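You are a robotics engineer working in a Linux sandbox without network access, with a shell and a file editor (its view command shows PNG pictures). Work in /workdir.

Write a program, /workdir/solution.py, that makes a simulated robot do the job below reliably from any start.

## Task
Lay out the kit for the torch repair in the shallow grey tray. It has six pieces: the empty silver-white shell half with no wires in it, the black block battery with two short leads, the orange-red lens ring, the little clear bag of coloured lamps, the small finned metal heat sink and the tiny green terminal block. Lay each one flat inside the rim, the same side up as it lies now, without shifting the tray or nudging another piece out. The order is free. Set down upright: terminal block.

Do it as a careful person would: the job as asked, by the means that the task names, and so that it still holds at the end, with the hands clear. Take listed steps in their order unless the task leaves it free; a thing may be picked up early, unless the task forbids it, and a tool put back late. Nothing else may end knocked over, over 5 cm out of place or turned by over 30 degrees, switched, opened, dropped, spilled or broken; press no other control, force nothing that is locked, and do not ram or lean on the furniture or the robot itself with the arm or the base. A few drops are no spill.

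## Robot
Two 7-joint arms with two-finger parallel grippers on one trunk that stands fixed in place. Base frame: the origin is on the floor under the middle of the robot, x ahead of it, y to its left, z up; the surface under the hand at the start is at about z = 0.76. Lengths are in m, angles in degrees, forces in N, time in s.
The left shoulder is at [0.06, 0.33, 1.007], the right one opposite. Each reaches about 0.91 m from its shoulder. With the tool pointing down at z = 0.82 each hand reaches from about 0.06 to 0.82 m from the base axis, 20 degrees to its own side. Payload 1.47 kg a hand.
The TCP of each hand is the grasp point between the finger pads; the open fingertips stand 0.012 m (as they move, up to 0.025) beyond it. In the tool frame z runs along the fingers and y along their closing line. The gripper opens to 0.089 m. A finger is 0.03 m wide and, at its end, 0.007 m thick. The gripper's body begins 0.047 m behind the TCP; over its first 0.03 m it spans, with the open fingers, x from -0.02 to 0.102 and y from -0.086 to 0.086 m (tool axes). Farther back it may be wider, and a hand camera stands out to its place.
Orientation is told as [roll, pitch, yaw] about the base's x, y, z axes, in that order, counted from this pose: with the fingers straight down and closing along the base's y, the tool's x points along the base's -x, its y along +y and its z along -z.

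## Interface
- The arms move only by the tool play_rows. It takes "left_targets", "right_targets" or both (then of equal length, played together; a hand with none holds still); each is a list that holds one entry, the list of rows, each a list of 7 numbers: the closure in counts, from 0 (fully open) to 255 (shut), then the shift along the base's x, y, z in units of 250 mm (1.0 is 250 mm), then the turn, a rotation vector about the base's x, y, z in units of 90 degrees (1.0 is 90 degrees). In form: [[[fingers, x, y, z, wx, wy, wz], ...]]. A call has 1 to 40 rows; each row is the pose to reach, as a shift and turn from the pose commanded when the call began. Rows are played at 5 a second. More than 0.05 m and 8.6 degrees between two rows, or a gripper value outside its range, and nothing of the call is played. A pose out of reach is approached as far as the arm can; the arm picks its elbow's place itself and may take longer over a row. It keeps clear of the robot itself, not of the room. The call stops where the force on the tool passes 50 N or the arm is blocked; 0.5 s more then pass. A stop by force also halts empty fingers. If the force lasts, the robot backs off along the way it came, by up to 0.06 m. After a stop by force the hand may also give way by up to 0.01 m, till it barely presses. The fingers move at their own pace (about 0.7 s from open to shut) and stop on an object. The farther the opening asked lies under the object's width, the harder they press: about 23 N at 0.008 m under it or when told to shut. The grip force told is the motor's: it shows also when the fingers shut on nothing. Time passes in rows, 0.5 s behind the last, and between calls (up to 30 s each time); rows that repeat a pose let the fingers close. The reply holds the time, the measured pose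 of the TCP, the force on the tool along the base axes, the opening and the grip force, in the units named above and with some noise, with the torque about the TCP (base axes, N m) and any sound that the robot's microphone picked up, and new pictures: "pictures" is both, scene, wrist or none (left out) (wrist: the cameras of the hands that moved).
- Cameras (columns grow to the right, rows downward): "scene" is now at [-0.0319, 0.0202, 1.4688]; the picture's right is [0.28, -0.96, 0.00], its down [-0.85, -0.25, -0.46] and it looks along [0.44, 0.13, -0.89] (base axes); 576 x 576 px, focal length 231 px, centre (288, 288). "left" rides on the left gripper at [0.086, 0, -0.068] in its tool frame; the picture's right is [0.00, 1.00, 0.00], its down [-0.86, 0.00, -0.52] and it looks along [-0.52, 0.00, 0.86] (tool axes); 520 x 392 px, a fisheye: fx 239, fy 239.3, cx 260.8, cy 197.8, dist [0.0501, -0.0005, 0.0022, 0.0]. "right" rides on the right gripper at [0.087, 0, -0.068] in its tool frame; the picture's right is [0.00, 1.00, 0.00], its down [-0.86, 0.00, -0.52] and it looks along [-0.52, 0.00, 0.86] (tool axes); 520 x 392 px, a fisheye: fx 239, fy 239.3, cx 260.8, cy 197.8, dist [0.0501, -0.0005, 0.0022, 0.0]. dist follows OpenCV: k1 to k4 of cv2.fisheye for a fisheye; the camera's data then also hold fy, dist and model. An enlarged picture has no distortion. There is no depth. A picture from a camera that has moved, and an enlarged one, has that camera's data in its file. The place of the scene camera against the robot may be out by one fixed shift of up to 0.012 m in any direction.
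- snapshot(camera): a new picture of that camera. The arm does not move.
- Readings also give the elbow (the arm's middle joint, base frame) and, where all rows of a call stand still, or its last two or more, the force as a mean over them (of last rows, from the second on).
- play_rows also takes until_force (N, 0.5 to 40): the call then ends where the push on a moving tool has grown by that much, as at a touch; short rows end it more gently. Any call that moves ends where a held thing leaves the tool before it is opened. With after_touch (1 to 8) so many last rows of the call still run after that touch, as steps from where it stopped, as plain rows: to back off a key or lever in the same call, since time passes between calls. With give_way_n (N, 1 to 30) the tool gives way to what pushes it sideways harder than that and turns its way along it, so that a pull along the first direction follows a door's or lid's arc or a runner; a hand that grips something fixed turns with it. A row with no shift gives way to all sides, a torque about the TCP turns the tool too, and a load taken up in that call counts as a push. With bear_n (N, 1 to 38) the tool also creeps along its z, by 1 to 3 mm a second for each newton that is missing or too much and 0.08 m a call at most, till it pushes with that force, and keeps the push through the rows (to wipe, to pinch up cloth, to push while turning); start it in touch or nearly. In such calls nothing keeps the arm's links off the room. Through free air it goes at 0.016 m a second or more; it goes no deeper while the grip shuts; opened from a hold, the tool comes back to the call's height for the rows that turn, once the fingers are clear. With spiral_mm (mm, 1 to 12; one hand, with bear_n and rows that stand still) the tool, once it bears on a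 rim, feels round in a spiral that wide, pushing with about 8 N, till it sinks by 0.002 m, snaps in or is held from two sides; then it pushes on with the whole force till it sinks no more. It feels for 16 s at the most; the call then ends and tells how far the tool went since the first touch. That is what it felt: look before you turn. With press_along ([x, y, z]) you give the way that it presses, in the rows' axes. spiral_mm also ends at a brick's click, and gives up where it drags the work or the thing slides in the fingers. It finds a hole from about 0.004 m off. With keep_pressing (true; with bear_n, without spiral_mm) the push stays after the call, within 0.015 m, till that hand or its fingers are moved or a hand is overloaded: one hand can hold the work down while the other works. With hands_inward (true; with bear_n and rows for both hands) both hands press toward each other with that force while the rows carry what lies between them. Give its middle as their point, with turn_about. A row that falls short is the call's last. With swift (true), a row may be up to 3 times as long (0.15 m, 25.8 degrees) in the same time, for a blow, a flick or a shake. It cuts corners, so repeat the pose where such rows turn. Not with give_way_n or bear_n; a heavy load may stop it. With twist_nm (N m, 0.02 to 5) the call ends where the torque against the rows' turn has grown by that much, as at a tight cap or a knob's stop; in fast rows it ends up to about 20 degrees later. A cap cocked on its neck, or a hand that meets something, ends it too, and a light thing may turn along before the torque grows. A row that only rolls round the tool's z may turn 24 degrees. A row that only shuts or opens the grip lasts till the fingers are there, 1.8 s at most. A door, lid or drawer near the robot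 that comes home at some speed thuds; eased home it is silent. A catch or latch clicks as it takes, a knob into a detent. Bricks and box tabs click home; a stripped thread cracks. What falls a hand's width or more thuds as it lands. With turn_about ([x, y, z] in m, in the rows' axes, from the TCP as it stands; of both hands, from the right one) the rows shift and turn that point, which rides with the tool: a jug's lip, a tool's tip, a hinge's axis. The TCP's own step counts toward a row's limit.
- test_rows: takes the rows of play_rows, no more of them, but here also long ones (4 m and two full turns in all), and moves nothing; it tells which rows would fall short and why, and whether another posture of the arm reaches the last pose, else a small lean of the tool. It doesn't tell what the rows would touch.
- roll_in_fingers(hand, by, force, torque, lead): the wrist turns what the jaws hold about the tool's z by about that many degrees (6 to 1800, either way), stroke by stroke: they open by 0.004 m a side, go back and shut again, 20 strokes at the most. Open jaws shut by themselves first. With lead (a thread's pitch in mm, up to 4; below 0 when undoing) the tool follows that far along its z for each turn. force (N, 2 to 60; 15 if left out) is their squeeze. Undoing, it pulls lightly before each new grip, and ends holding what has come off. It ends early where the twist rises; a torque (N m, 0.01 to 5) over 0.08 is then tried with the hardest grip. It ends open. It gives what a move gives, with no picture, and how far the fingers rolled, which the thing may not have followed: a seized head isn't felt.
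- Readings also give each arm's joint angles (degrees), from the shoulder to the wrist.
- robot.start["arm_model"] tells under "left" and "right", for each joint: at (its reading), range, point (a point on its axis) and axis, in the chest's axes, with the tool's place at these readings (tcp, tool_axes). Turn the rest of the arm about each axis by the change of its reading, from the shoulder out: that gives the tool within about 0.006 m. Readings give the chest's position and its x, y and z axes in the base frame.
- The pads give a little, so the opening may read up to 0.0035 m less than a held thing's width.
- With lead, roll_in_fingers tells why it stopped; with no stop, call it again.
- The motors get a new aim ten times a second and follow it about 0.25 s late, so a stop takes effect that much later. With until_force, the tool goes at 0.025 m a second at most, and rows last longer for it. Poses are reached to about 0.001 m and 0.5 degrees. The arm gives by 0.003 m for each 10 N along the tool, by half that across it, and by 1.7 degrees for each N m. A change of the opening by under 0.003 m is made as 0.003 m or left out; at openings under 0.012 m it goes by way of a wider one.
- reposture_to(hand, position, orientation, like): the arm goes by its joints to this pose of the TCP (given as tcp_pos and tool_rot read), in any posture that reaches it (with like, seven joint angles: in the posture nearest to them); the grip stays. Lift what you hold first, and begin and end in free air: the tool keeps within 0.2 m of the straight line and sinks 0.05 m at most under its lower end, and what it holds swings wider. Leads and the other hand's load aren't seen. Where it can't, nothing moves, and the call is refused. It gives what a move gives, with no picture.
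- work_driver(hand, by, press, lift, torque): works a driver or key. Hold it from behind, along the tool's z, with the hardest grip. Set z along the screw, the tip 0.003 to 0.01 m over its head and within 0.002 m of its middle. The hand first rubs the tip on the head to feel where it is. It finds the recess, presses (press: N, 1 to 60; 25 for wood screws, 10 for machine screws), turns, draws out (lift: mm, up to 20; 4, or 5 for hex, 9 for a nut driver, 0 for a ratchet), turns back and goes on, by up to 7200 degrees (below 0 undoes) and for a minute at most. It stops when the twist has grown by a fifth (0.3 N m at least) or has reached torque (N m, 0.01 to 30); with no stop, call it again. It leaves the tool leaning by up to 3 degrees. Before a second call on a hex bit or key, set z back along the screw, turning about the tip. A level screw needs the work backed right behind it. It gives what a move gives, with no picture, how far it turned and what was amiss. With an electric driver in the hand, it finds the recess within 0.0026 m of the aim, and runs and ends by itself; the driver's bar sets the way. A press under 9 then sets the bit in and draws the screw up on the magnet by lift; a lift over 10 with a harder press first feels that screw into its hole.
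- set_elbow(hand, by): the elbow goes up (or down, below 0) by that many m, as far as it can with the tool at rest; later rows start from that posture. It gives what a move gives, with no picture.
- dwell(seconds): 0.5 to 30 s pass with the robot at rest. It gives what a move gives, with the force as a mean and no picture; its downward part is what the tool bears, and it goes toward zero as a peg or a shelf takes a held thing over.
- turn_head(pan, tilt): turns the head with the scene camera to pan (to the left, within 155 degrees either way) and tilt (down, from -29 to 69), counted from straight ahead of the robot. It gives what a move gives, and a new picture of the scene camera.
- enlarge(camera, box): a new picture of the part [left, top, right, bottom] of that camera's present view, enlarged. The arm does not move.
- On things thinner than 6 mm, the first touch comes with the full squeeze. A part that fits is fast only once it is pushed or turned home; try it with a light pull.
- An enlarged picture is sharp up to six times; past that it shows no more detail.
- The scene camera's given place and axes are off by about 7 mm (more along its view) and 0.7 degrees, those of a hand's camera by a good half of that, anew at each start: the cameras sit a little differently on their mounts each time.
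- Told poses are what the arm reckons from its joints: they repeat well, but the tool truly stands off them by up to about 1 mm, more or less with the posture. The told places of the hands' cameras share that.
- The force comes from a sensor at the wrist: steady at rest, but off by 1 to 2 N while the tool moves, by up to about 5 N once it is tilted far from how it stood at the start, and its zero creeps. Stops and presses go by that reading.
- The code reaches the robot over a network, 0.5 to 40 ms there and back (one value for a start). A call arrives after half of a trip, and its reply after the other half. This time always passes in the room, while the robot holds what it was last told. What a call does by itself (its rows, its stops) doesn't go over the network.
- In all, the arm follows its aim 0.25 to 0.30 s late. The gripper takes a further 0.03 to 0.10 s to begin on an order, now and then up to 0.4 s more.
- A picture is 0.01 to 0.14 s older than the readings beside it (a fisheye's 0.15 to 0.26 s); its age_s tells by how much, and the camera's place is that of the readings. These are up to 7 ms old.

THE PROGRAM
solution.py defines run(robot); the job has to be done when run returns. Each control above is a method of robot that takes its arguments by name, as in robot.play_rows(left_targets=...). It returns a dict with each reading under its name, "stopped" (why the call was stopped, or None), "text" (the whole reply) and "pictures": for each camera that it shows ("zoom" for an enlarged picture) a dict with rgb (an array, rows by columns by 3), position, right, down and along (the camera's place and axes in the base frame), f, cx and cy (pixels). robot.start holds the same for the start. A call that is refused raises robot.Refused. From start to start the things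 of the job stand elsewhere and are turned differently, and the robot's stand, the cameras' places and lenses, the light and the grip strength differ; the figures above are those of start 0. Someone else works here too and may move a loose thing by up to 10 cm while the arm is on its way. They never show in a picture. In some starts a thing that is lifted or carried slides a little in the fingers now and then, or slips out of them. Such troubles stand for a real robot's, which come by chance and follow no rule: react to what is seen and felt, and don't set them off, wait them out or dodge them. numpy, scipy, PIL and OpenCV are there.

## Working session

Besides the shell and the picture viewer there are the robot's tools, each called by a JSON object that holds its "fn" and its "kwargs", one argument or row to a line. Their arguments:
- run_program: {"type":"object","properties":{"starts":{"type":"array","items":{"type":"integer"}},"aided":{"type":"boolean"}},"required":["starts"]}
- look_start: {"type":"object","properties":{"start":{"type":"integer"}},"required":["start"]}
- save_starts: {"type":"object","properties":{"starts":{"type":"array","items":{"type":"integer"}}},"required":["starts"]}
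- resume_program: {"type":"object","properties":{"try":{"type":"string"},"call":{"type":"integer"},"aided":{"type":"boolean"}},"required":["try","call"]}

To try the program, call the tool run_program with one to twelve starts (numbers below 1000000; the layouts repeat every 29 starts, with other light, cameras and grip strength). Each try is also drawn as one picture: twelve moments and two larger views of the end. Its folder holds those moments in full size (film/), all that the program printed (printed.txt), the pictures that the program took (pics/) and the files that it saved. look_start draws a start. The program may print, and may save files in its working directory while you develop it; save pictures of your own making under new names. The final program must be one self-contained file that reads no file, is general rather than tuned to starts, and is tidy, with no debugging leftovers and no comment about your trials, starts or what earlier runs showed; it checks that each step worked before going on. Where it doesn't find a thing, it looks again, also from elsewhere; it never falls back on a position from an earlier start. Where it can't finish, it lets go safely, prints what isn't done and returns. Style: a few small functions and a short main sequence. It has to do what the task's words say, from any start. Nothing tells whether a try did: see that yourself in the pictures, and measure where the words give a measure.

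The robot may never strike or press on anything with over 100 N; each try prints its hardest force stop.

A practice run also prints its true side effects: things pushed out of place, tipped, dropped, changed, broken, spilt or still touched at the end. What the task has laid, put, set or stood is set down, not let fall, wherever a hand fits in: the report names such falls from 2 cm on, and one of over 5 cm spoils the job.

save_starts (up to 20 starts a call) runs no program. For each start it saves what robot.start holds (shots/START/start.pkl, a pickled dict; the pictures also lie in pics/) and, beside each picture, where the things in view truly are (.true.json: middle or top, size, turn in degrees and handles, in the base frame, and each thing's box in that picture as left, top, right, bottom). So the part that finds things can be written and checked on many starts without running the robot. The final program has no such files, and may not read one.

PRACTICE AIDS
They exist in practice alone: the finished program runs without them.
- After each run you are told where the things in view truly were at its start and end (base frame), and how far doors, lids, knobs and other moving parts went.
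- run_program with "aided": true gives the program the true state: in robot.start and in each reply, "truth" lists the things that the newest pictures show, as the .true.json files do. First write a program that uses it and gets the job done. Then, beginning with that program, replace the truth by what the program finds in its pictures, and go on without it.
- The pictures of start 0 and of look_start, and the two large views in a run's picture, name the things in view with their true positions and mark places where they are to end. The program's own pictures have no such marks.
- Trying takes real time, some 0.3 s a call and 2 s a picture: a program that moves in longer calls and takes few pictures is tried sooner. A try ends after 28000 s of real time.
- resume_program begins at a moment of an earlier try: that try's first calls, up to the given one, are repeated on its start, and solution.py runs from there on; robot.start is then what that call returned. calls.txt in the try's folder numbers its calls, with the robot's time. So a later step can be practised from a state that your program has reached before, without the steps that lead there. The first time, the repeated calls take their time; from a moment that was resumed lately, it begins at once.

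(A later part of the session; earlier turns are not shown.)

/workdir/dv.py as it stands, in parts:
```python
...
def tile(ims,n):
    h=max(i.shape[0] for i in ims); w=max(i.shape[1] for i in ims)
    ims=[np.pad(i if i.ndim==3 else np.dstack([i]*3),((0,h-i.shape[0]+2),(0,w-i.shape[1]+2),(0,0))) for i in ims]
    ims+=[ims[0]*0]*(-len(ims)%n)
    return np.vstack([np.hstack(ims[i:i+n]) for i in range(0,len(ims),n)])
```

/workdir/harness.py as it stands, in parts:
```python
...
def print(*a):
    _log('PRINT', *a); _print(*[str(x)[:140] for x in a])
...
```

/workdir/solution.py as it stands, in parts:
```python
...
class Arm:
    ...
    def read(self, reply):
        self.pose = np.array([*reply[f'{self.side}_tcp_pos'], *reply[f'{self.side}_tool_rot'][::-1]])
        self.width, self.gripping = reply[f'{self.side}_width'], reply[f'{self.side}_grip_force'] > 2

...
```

View /workdir/v/f1.png

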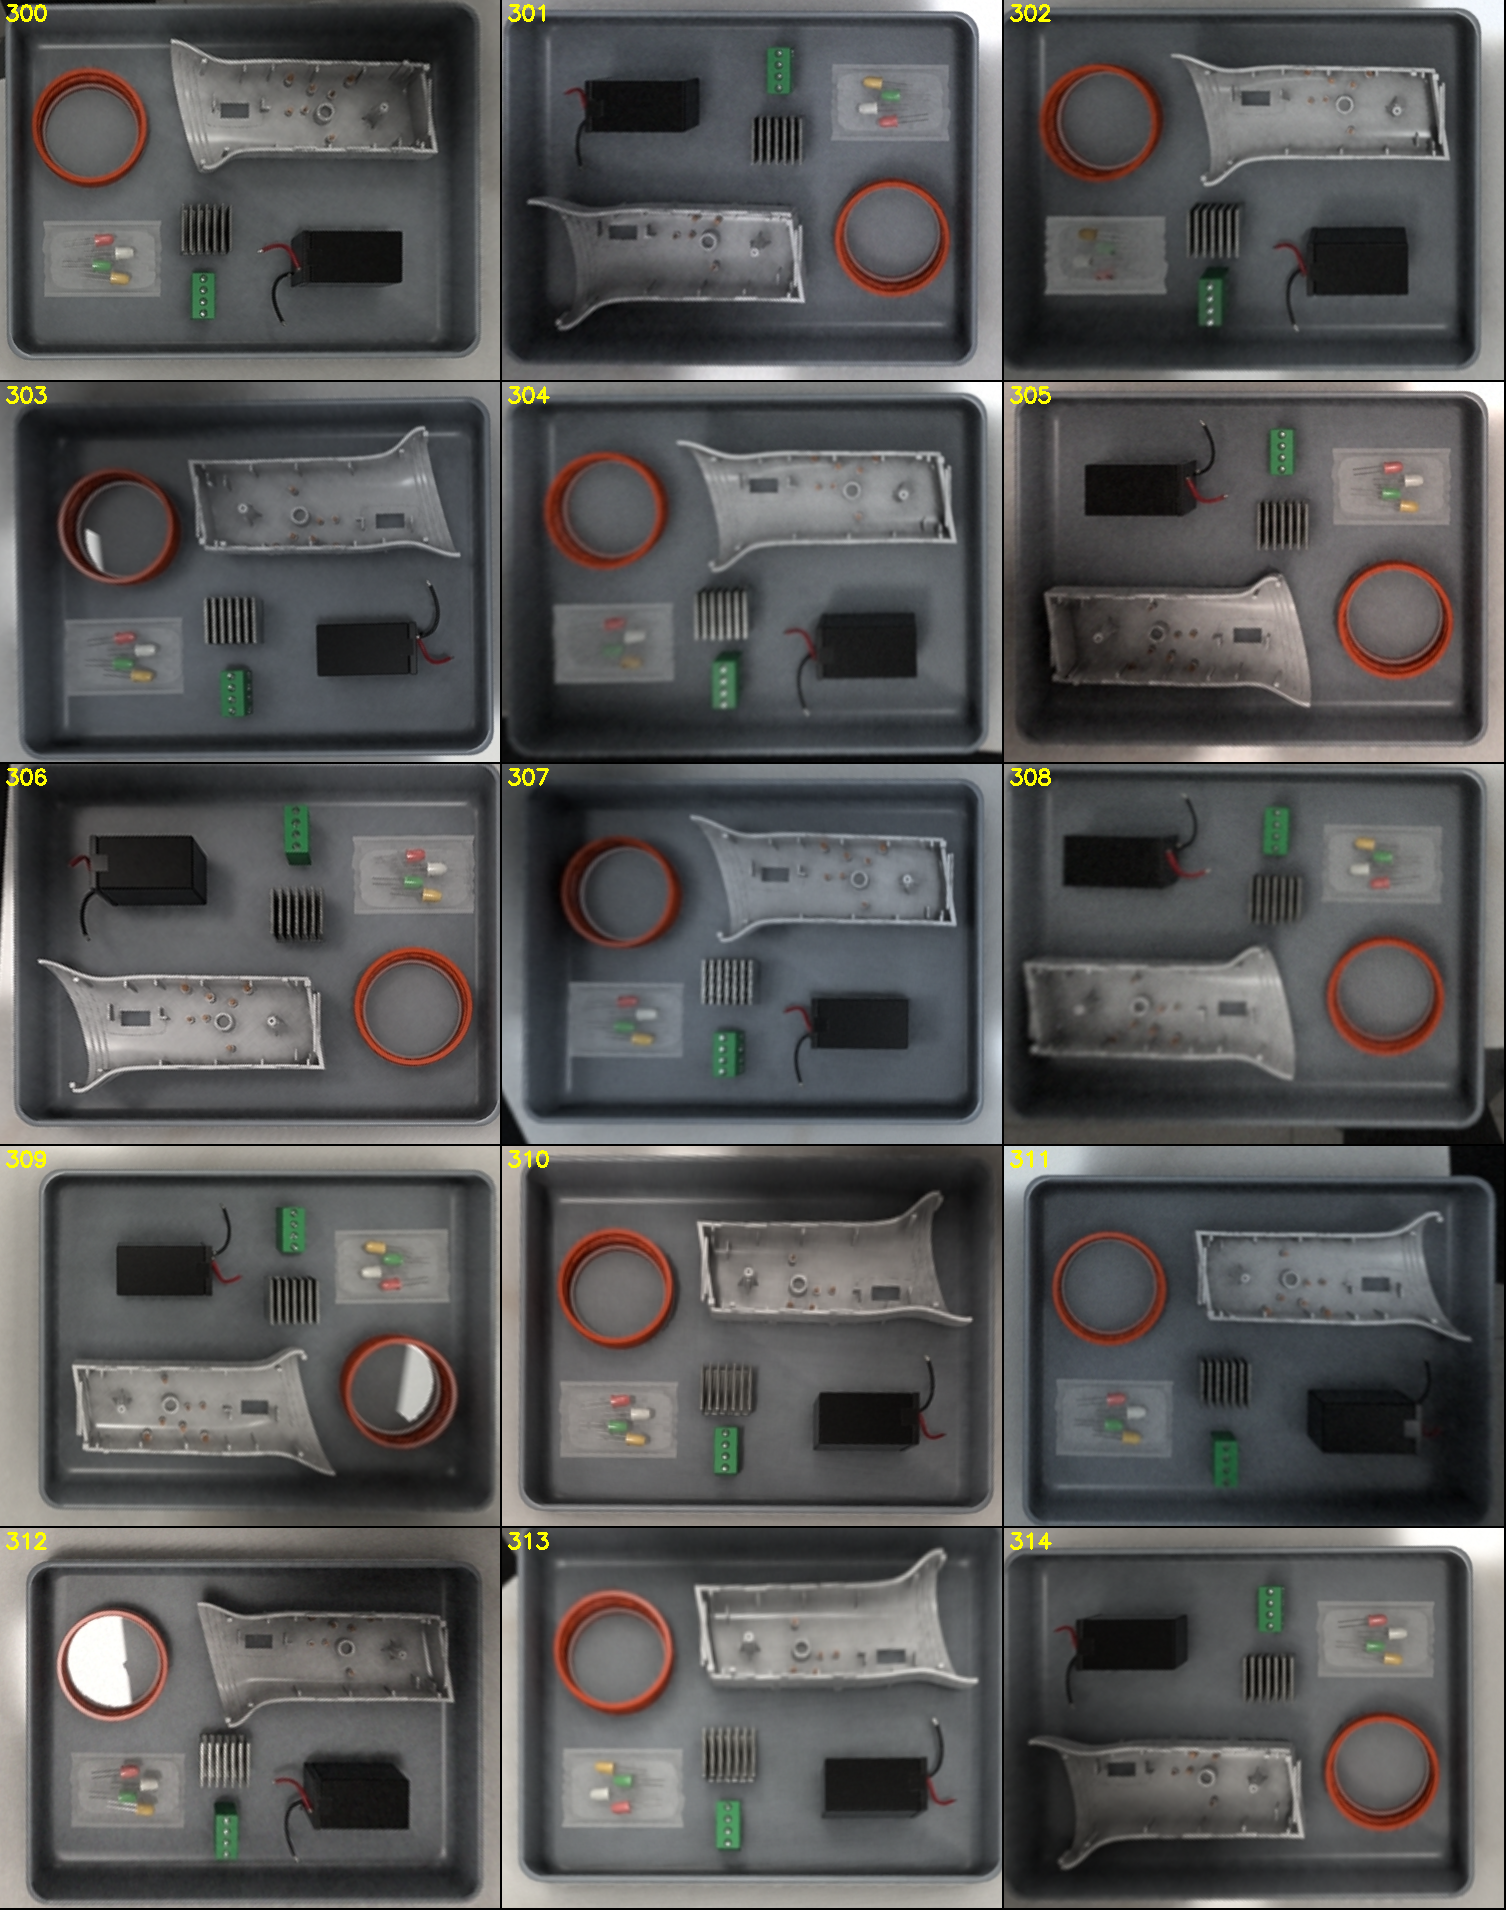

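View /workdir/v/f2.png

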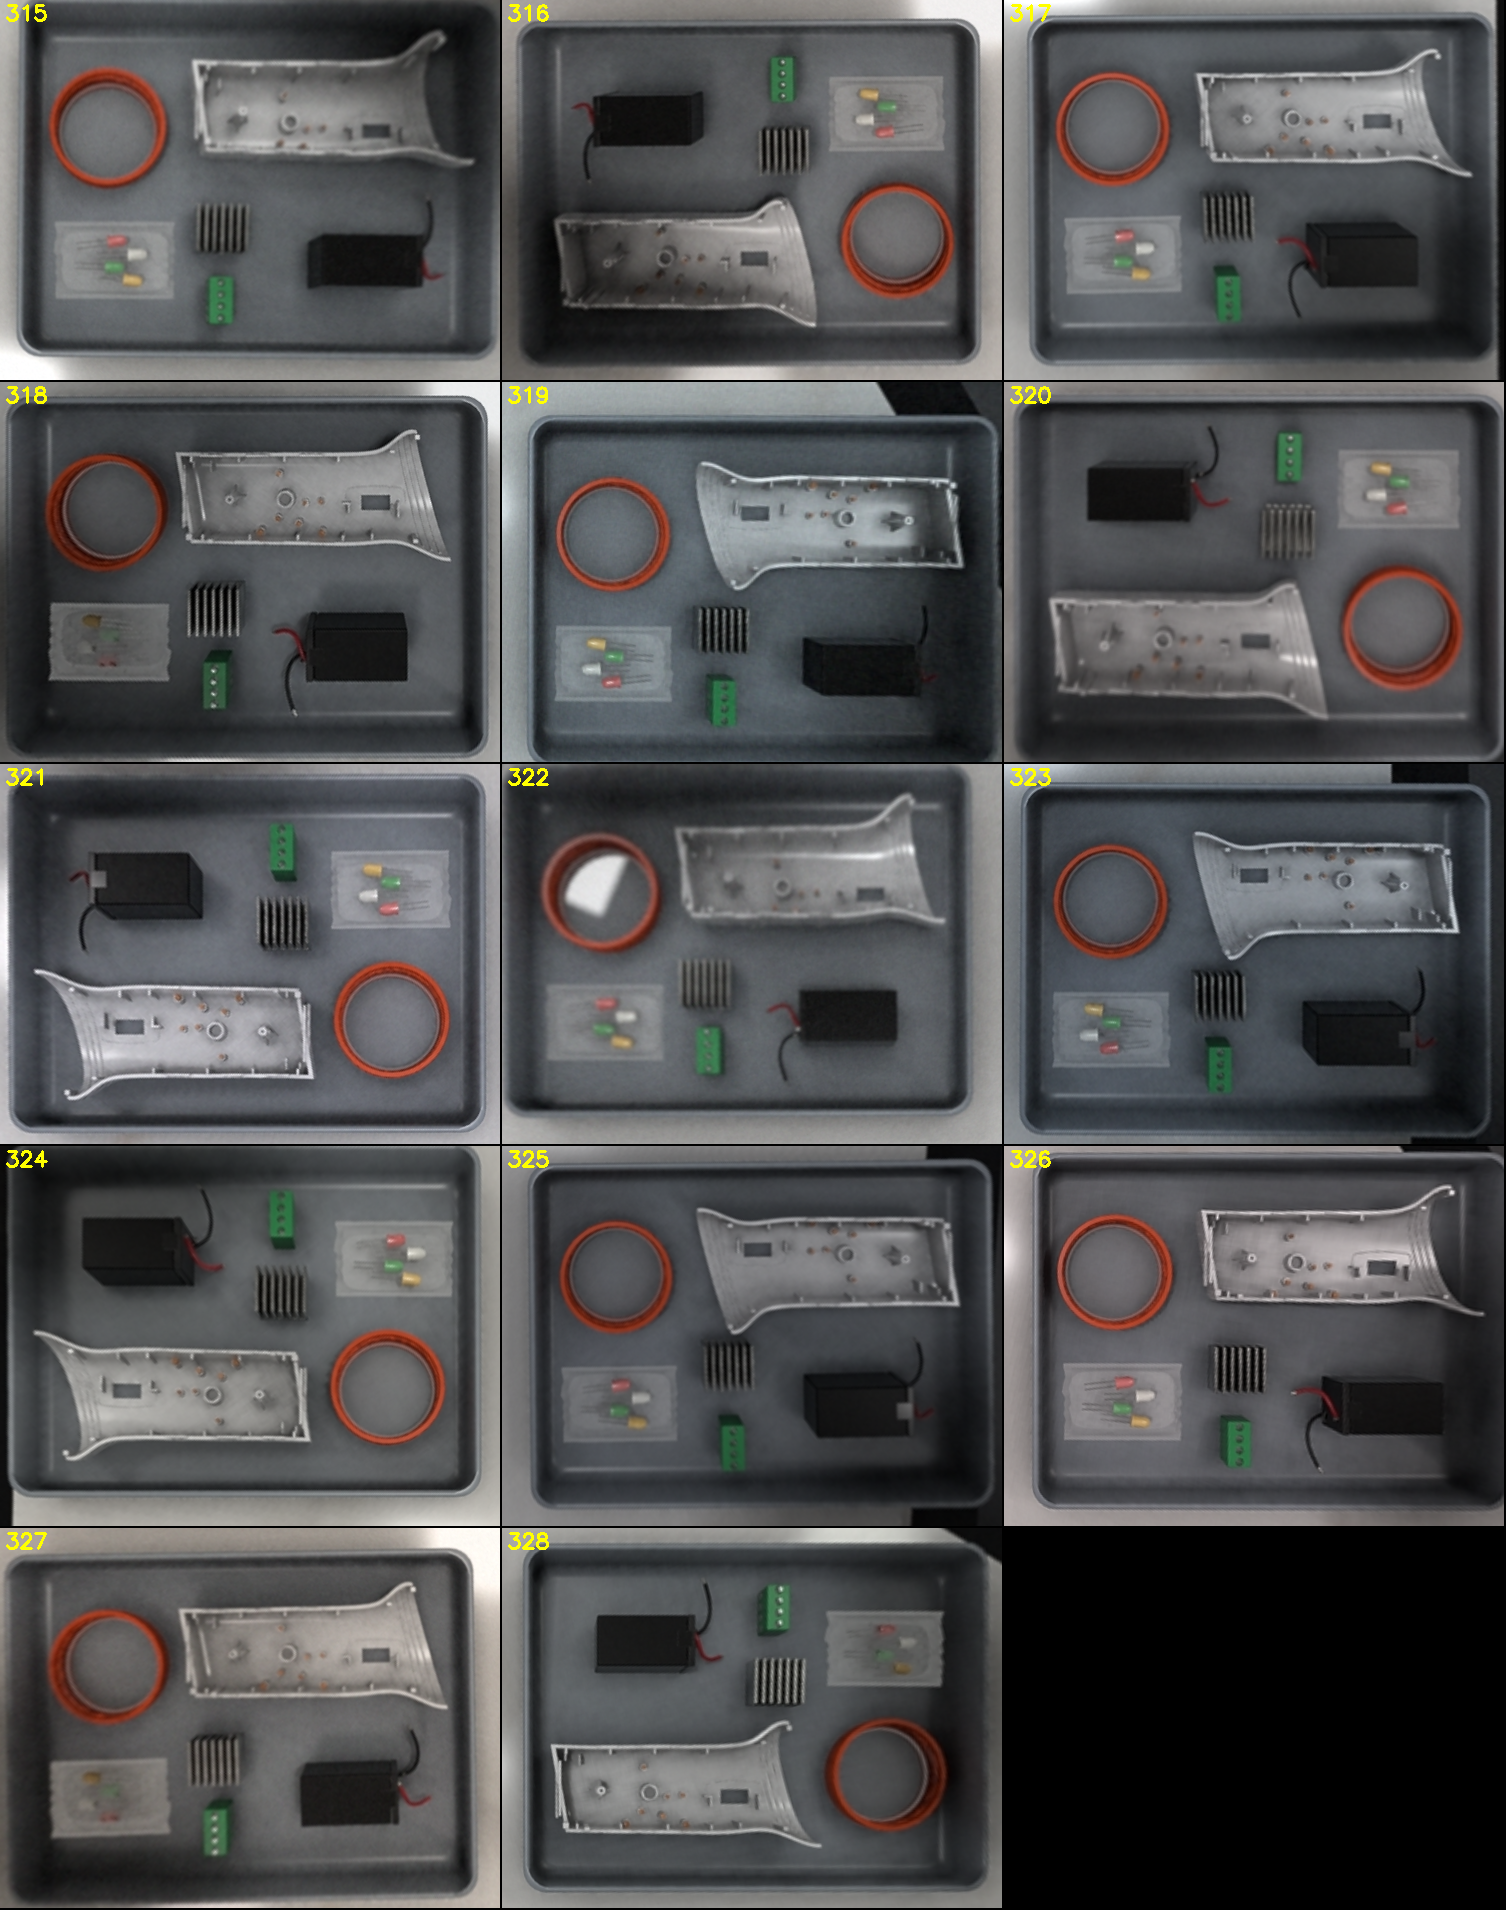

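```bash
cd /workdir && python3 - <<'E'
import glob,cv2
from dv import tile
ims=[]
for run,lo,hi in (('041_start318',45,150),('041_start312',55,150)):
    fs=[f for f in sorted(glob.glob(f'runs/{run}/pics/*_zoom.png')) if lo<=int(f.split('/')[-1][:3])<=hi][:12]
    for f in fs:
        im=cv2.resize(cv2.imread(f),(300,300)); cv2.putText(im,run[-3:]+':'+f[-12:-9],(5,18),0,.6,(0,255,255),2); ims.append(im)
cv2.imwrite('v/p.png',tile(ims,6))
E
cmp solution.py clean.py && python3 -m pyflakes solution.py; wc -l solution.py
```

```text
767 solution.py
python3.13: No module named pyflakes
```

View /workdir/v/p.png

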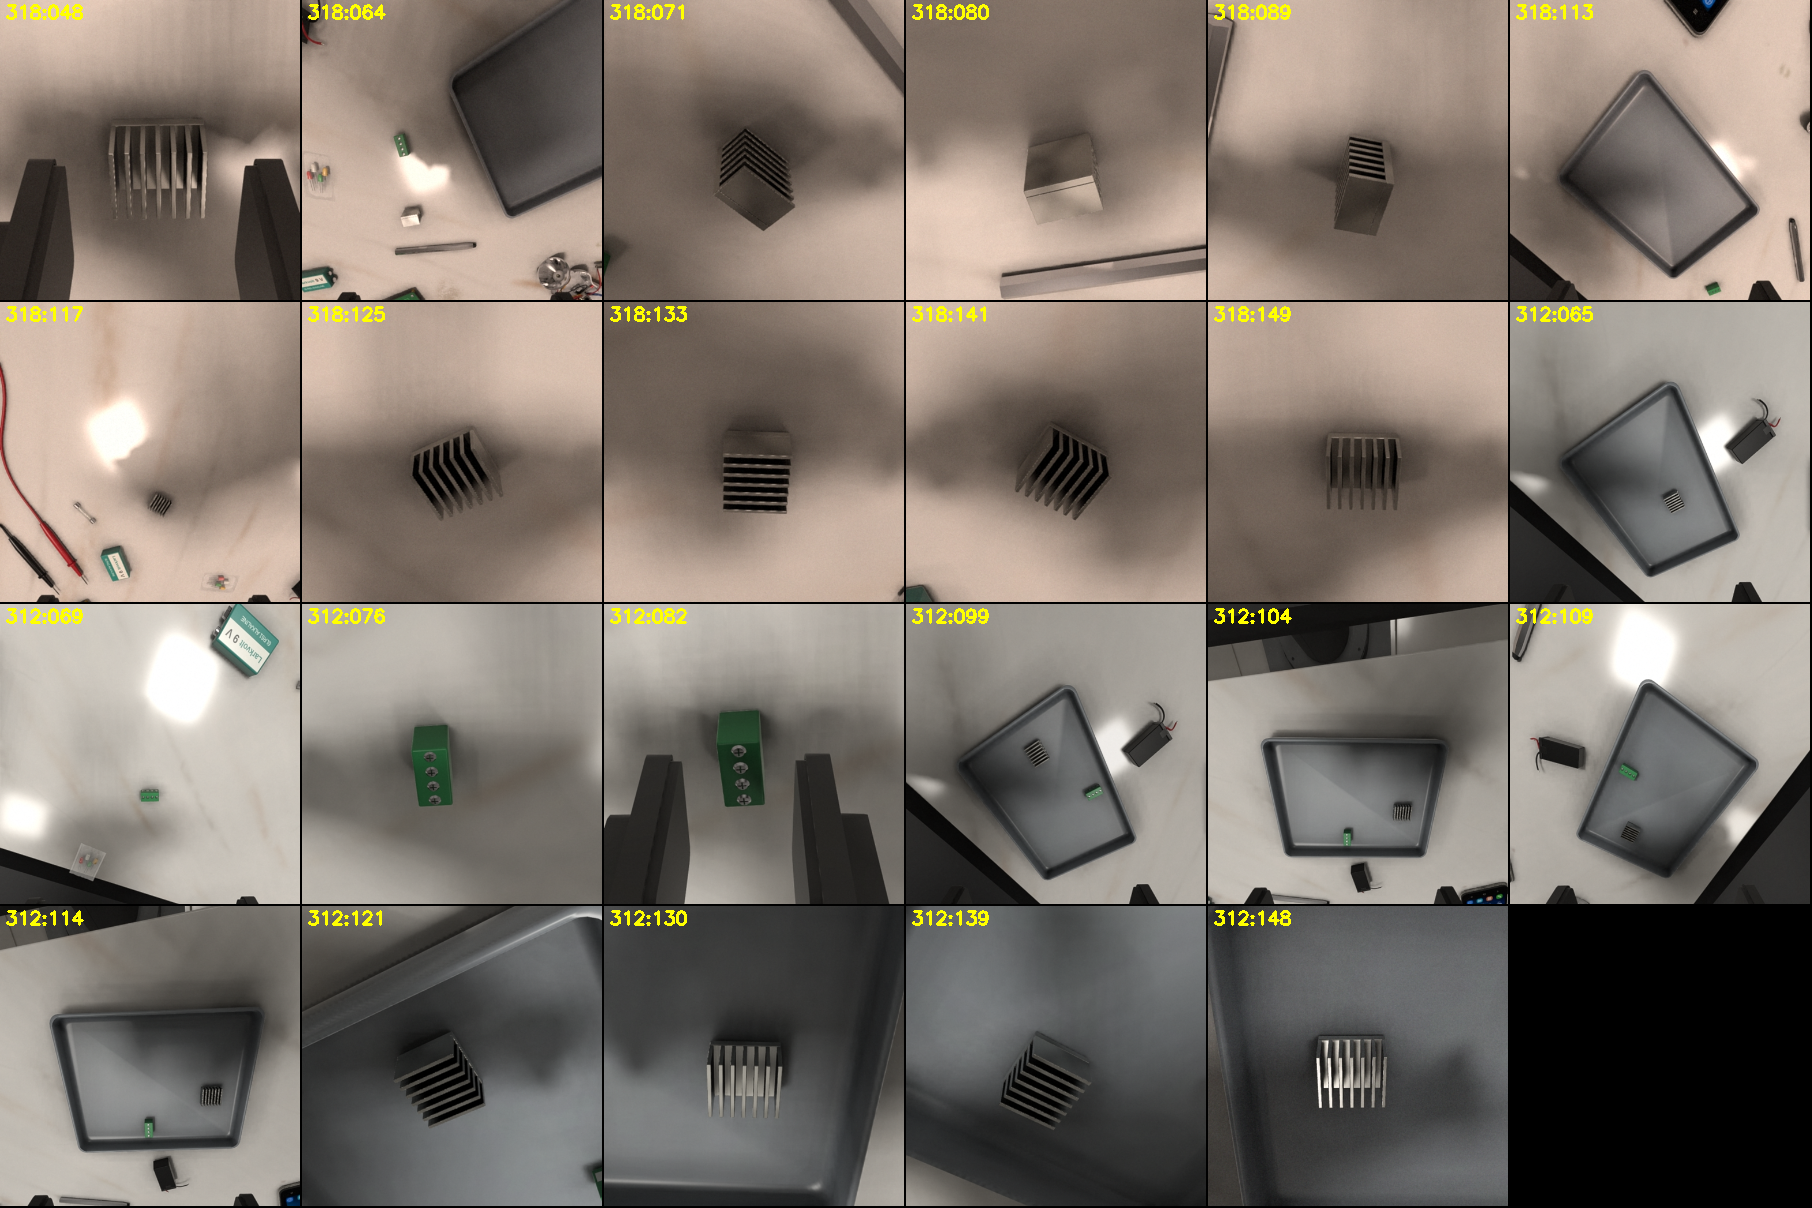

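```bash
cd /workdir && python3 - <<'E'
import ast,re
src=open('solution.py').read(); t=ast.parse(src)
names=set()
for n in ast.walk(t):
    if isinstance(n,(ast.FunctionDef,ast.ClassDef)): names.add(n.name)
    if isinstance(n,ast.alias): names.add(n.asname or n.name)
    if isinstance(n,ast.Name) and isinstance(n.ctx,ast.Store): names.add(n.id)
print('unused:',[n for n in names if len(re.findall(r'\b'+re.escape(n)+r'\b',src))<2])
E
cmp solution.py runs/042_start328/solution.py && echo "final file = file tested"
```

```text
unused: ['run']
final file = file tested
```

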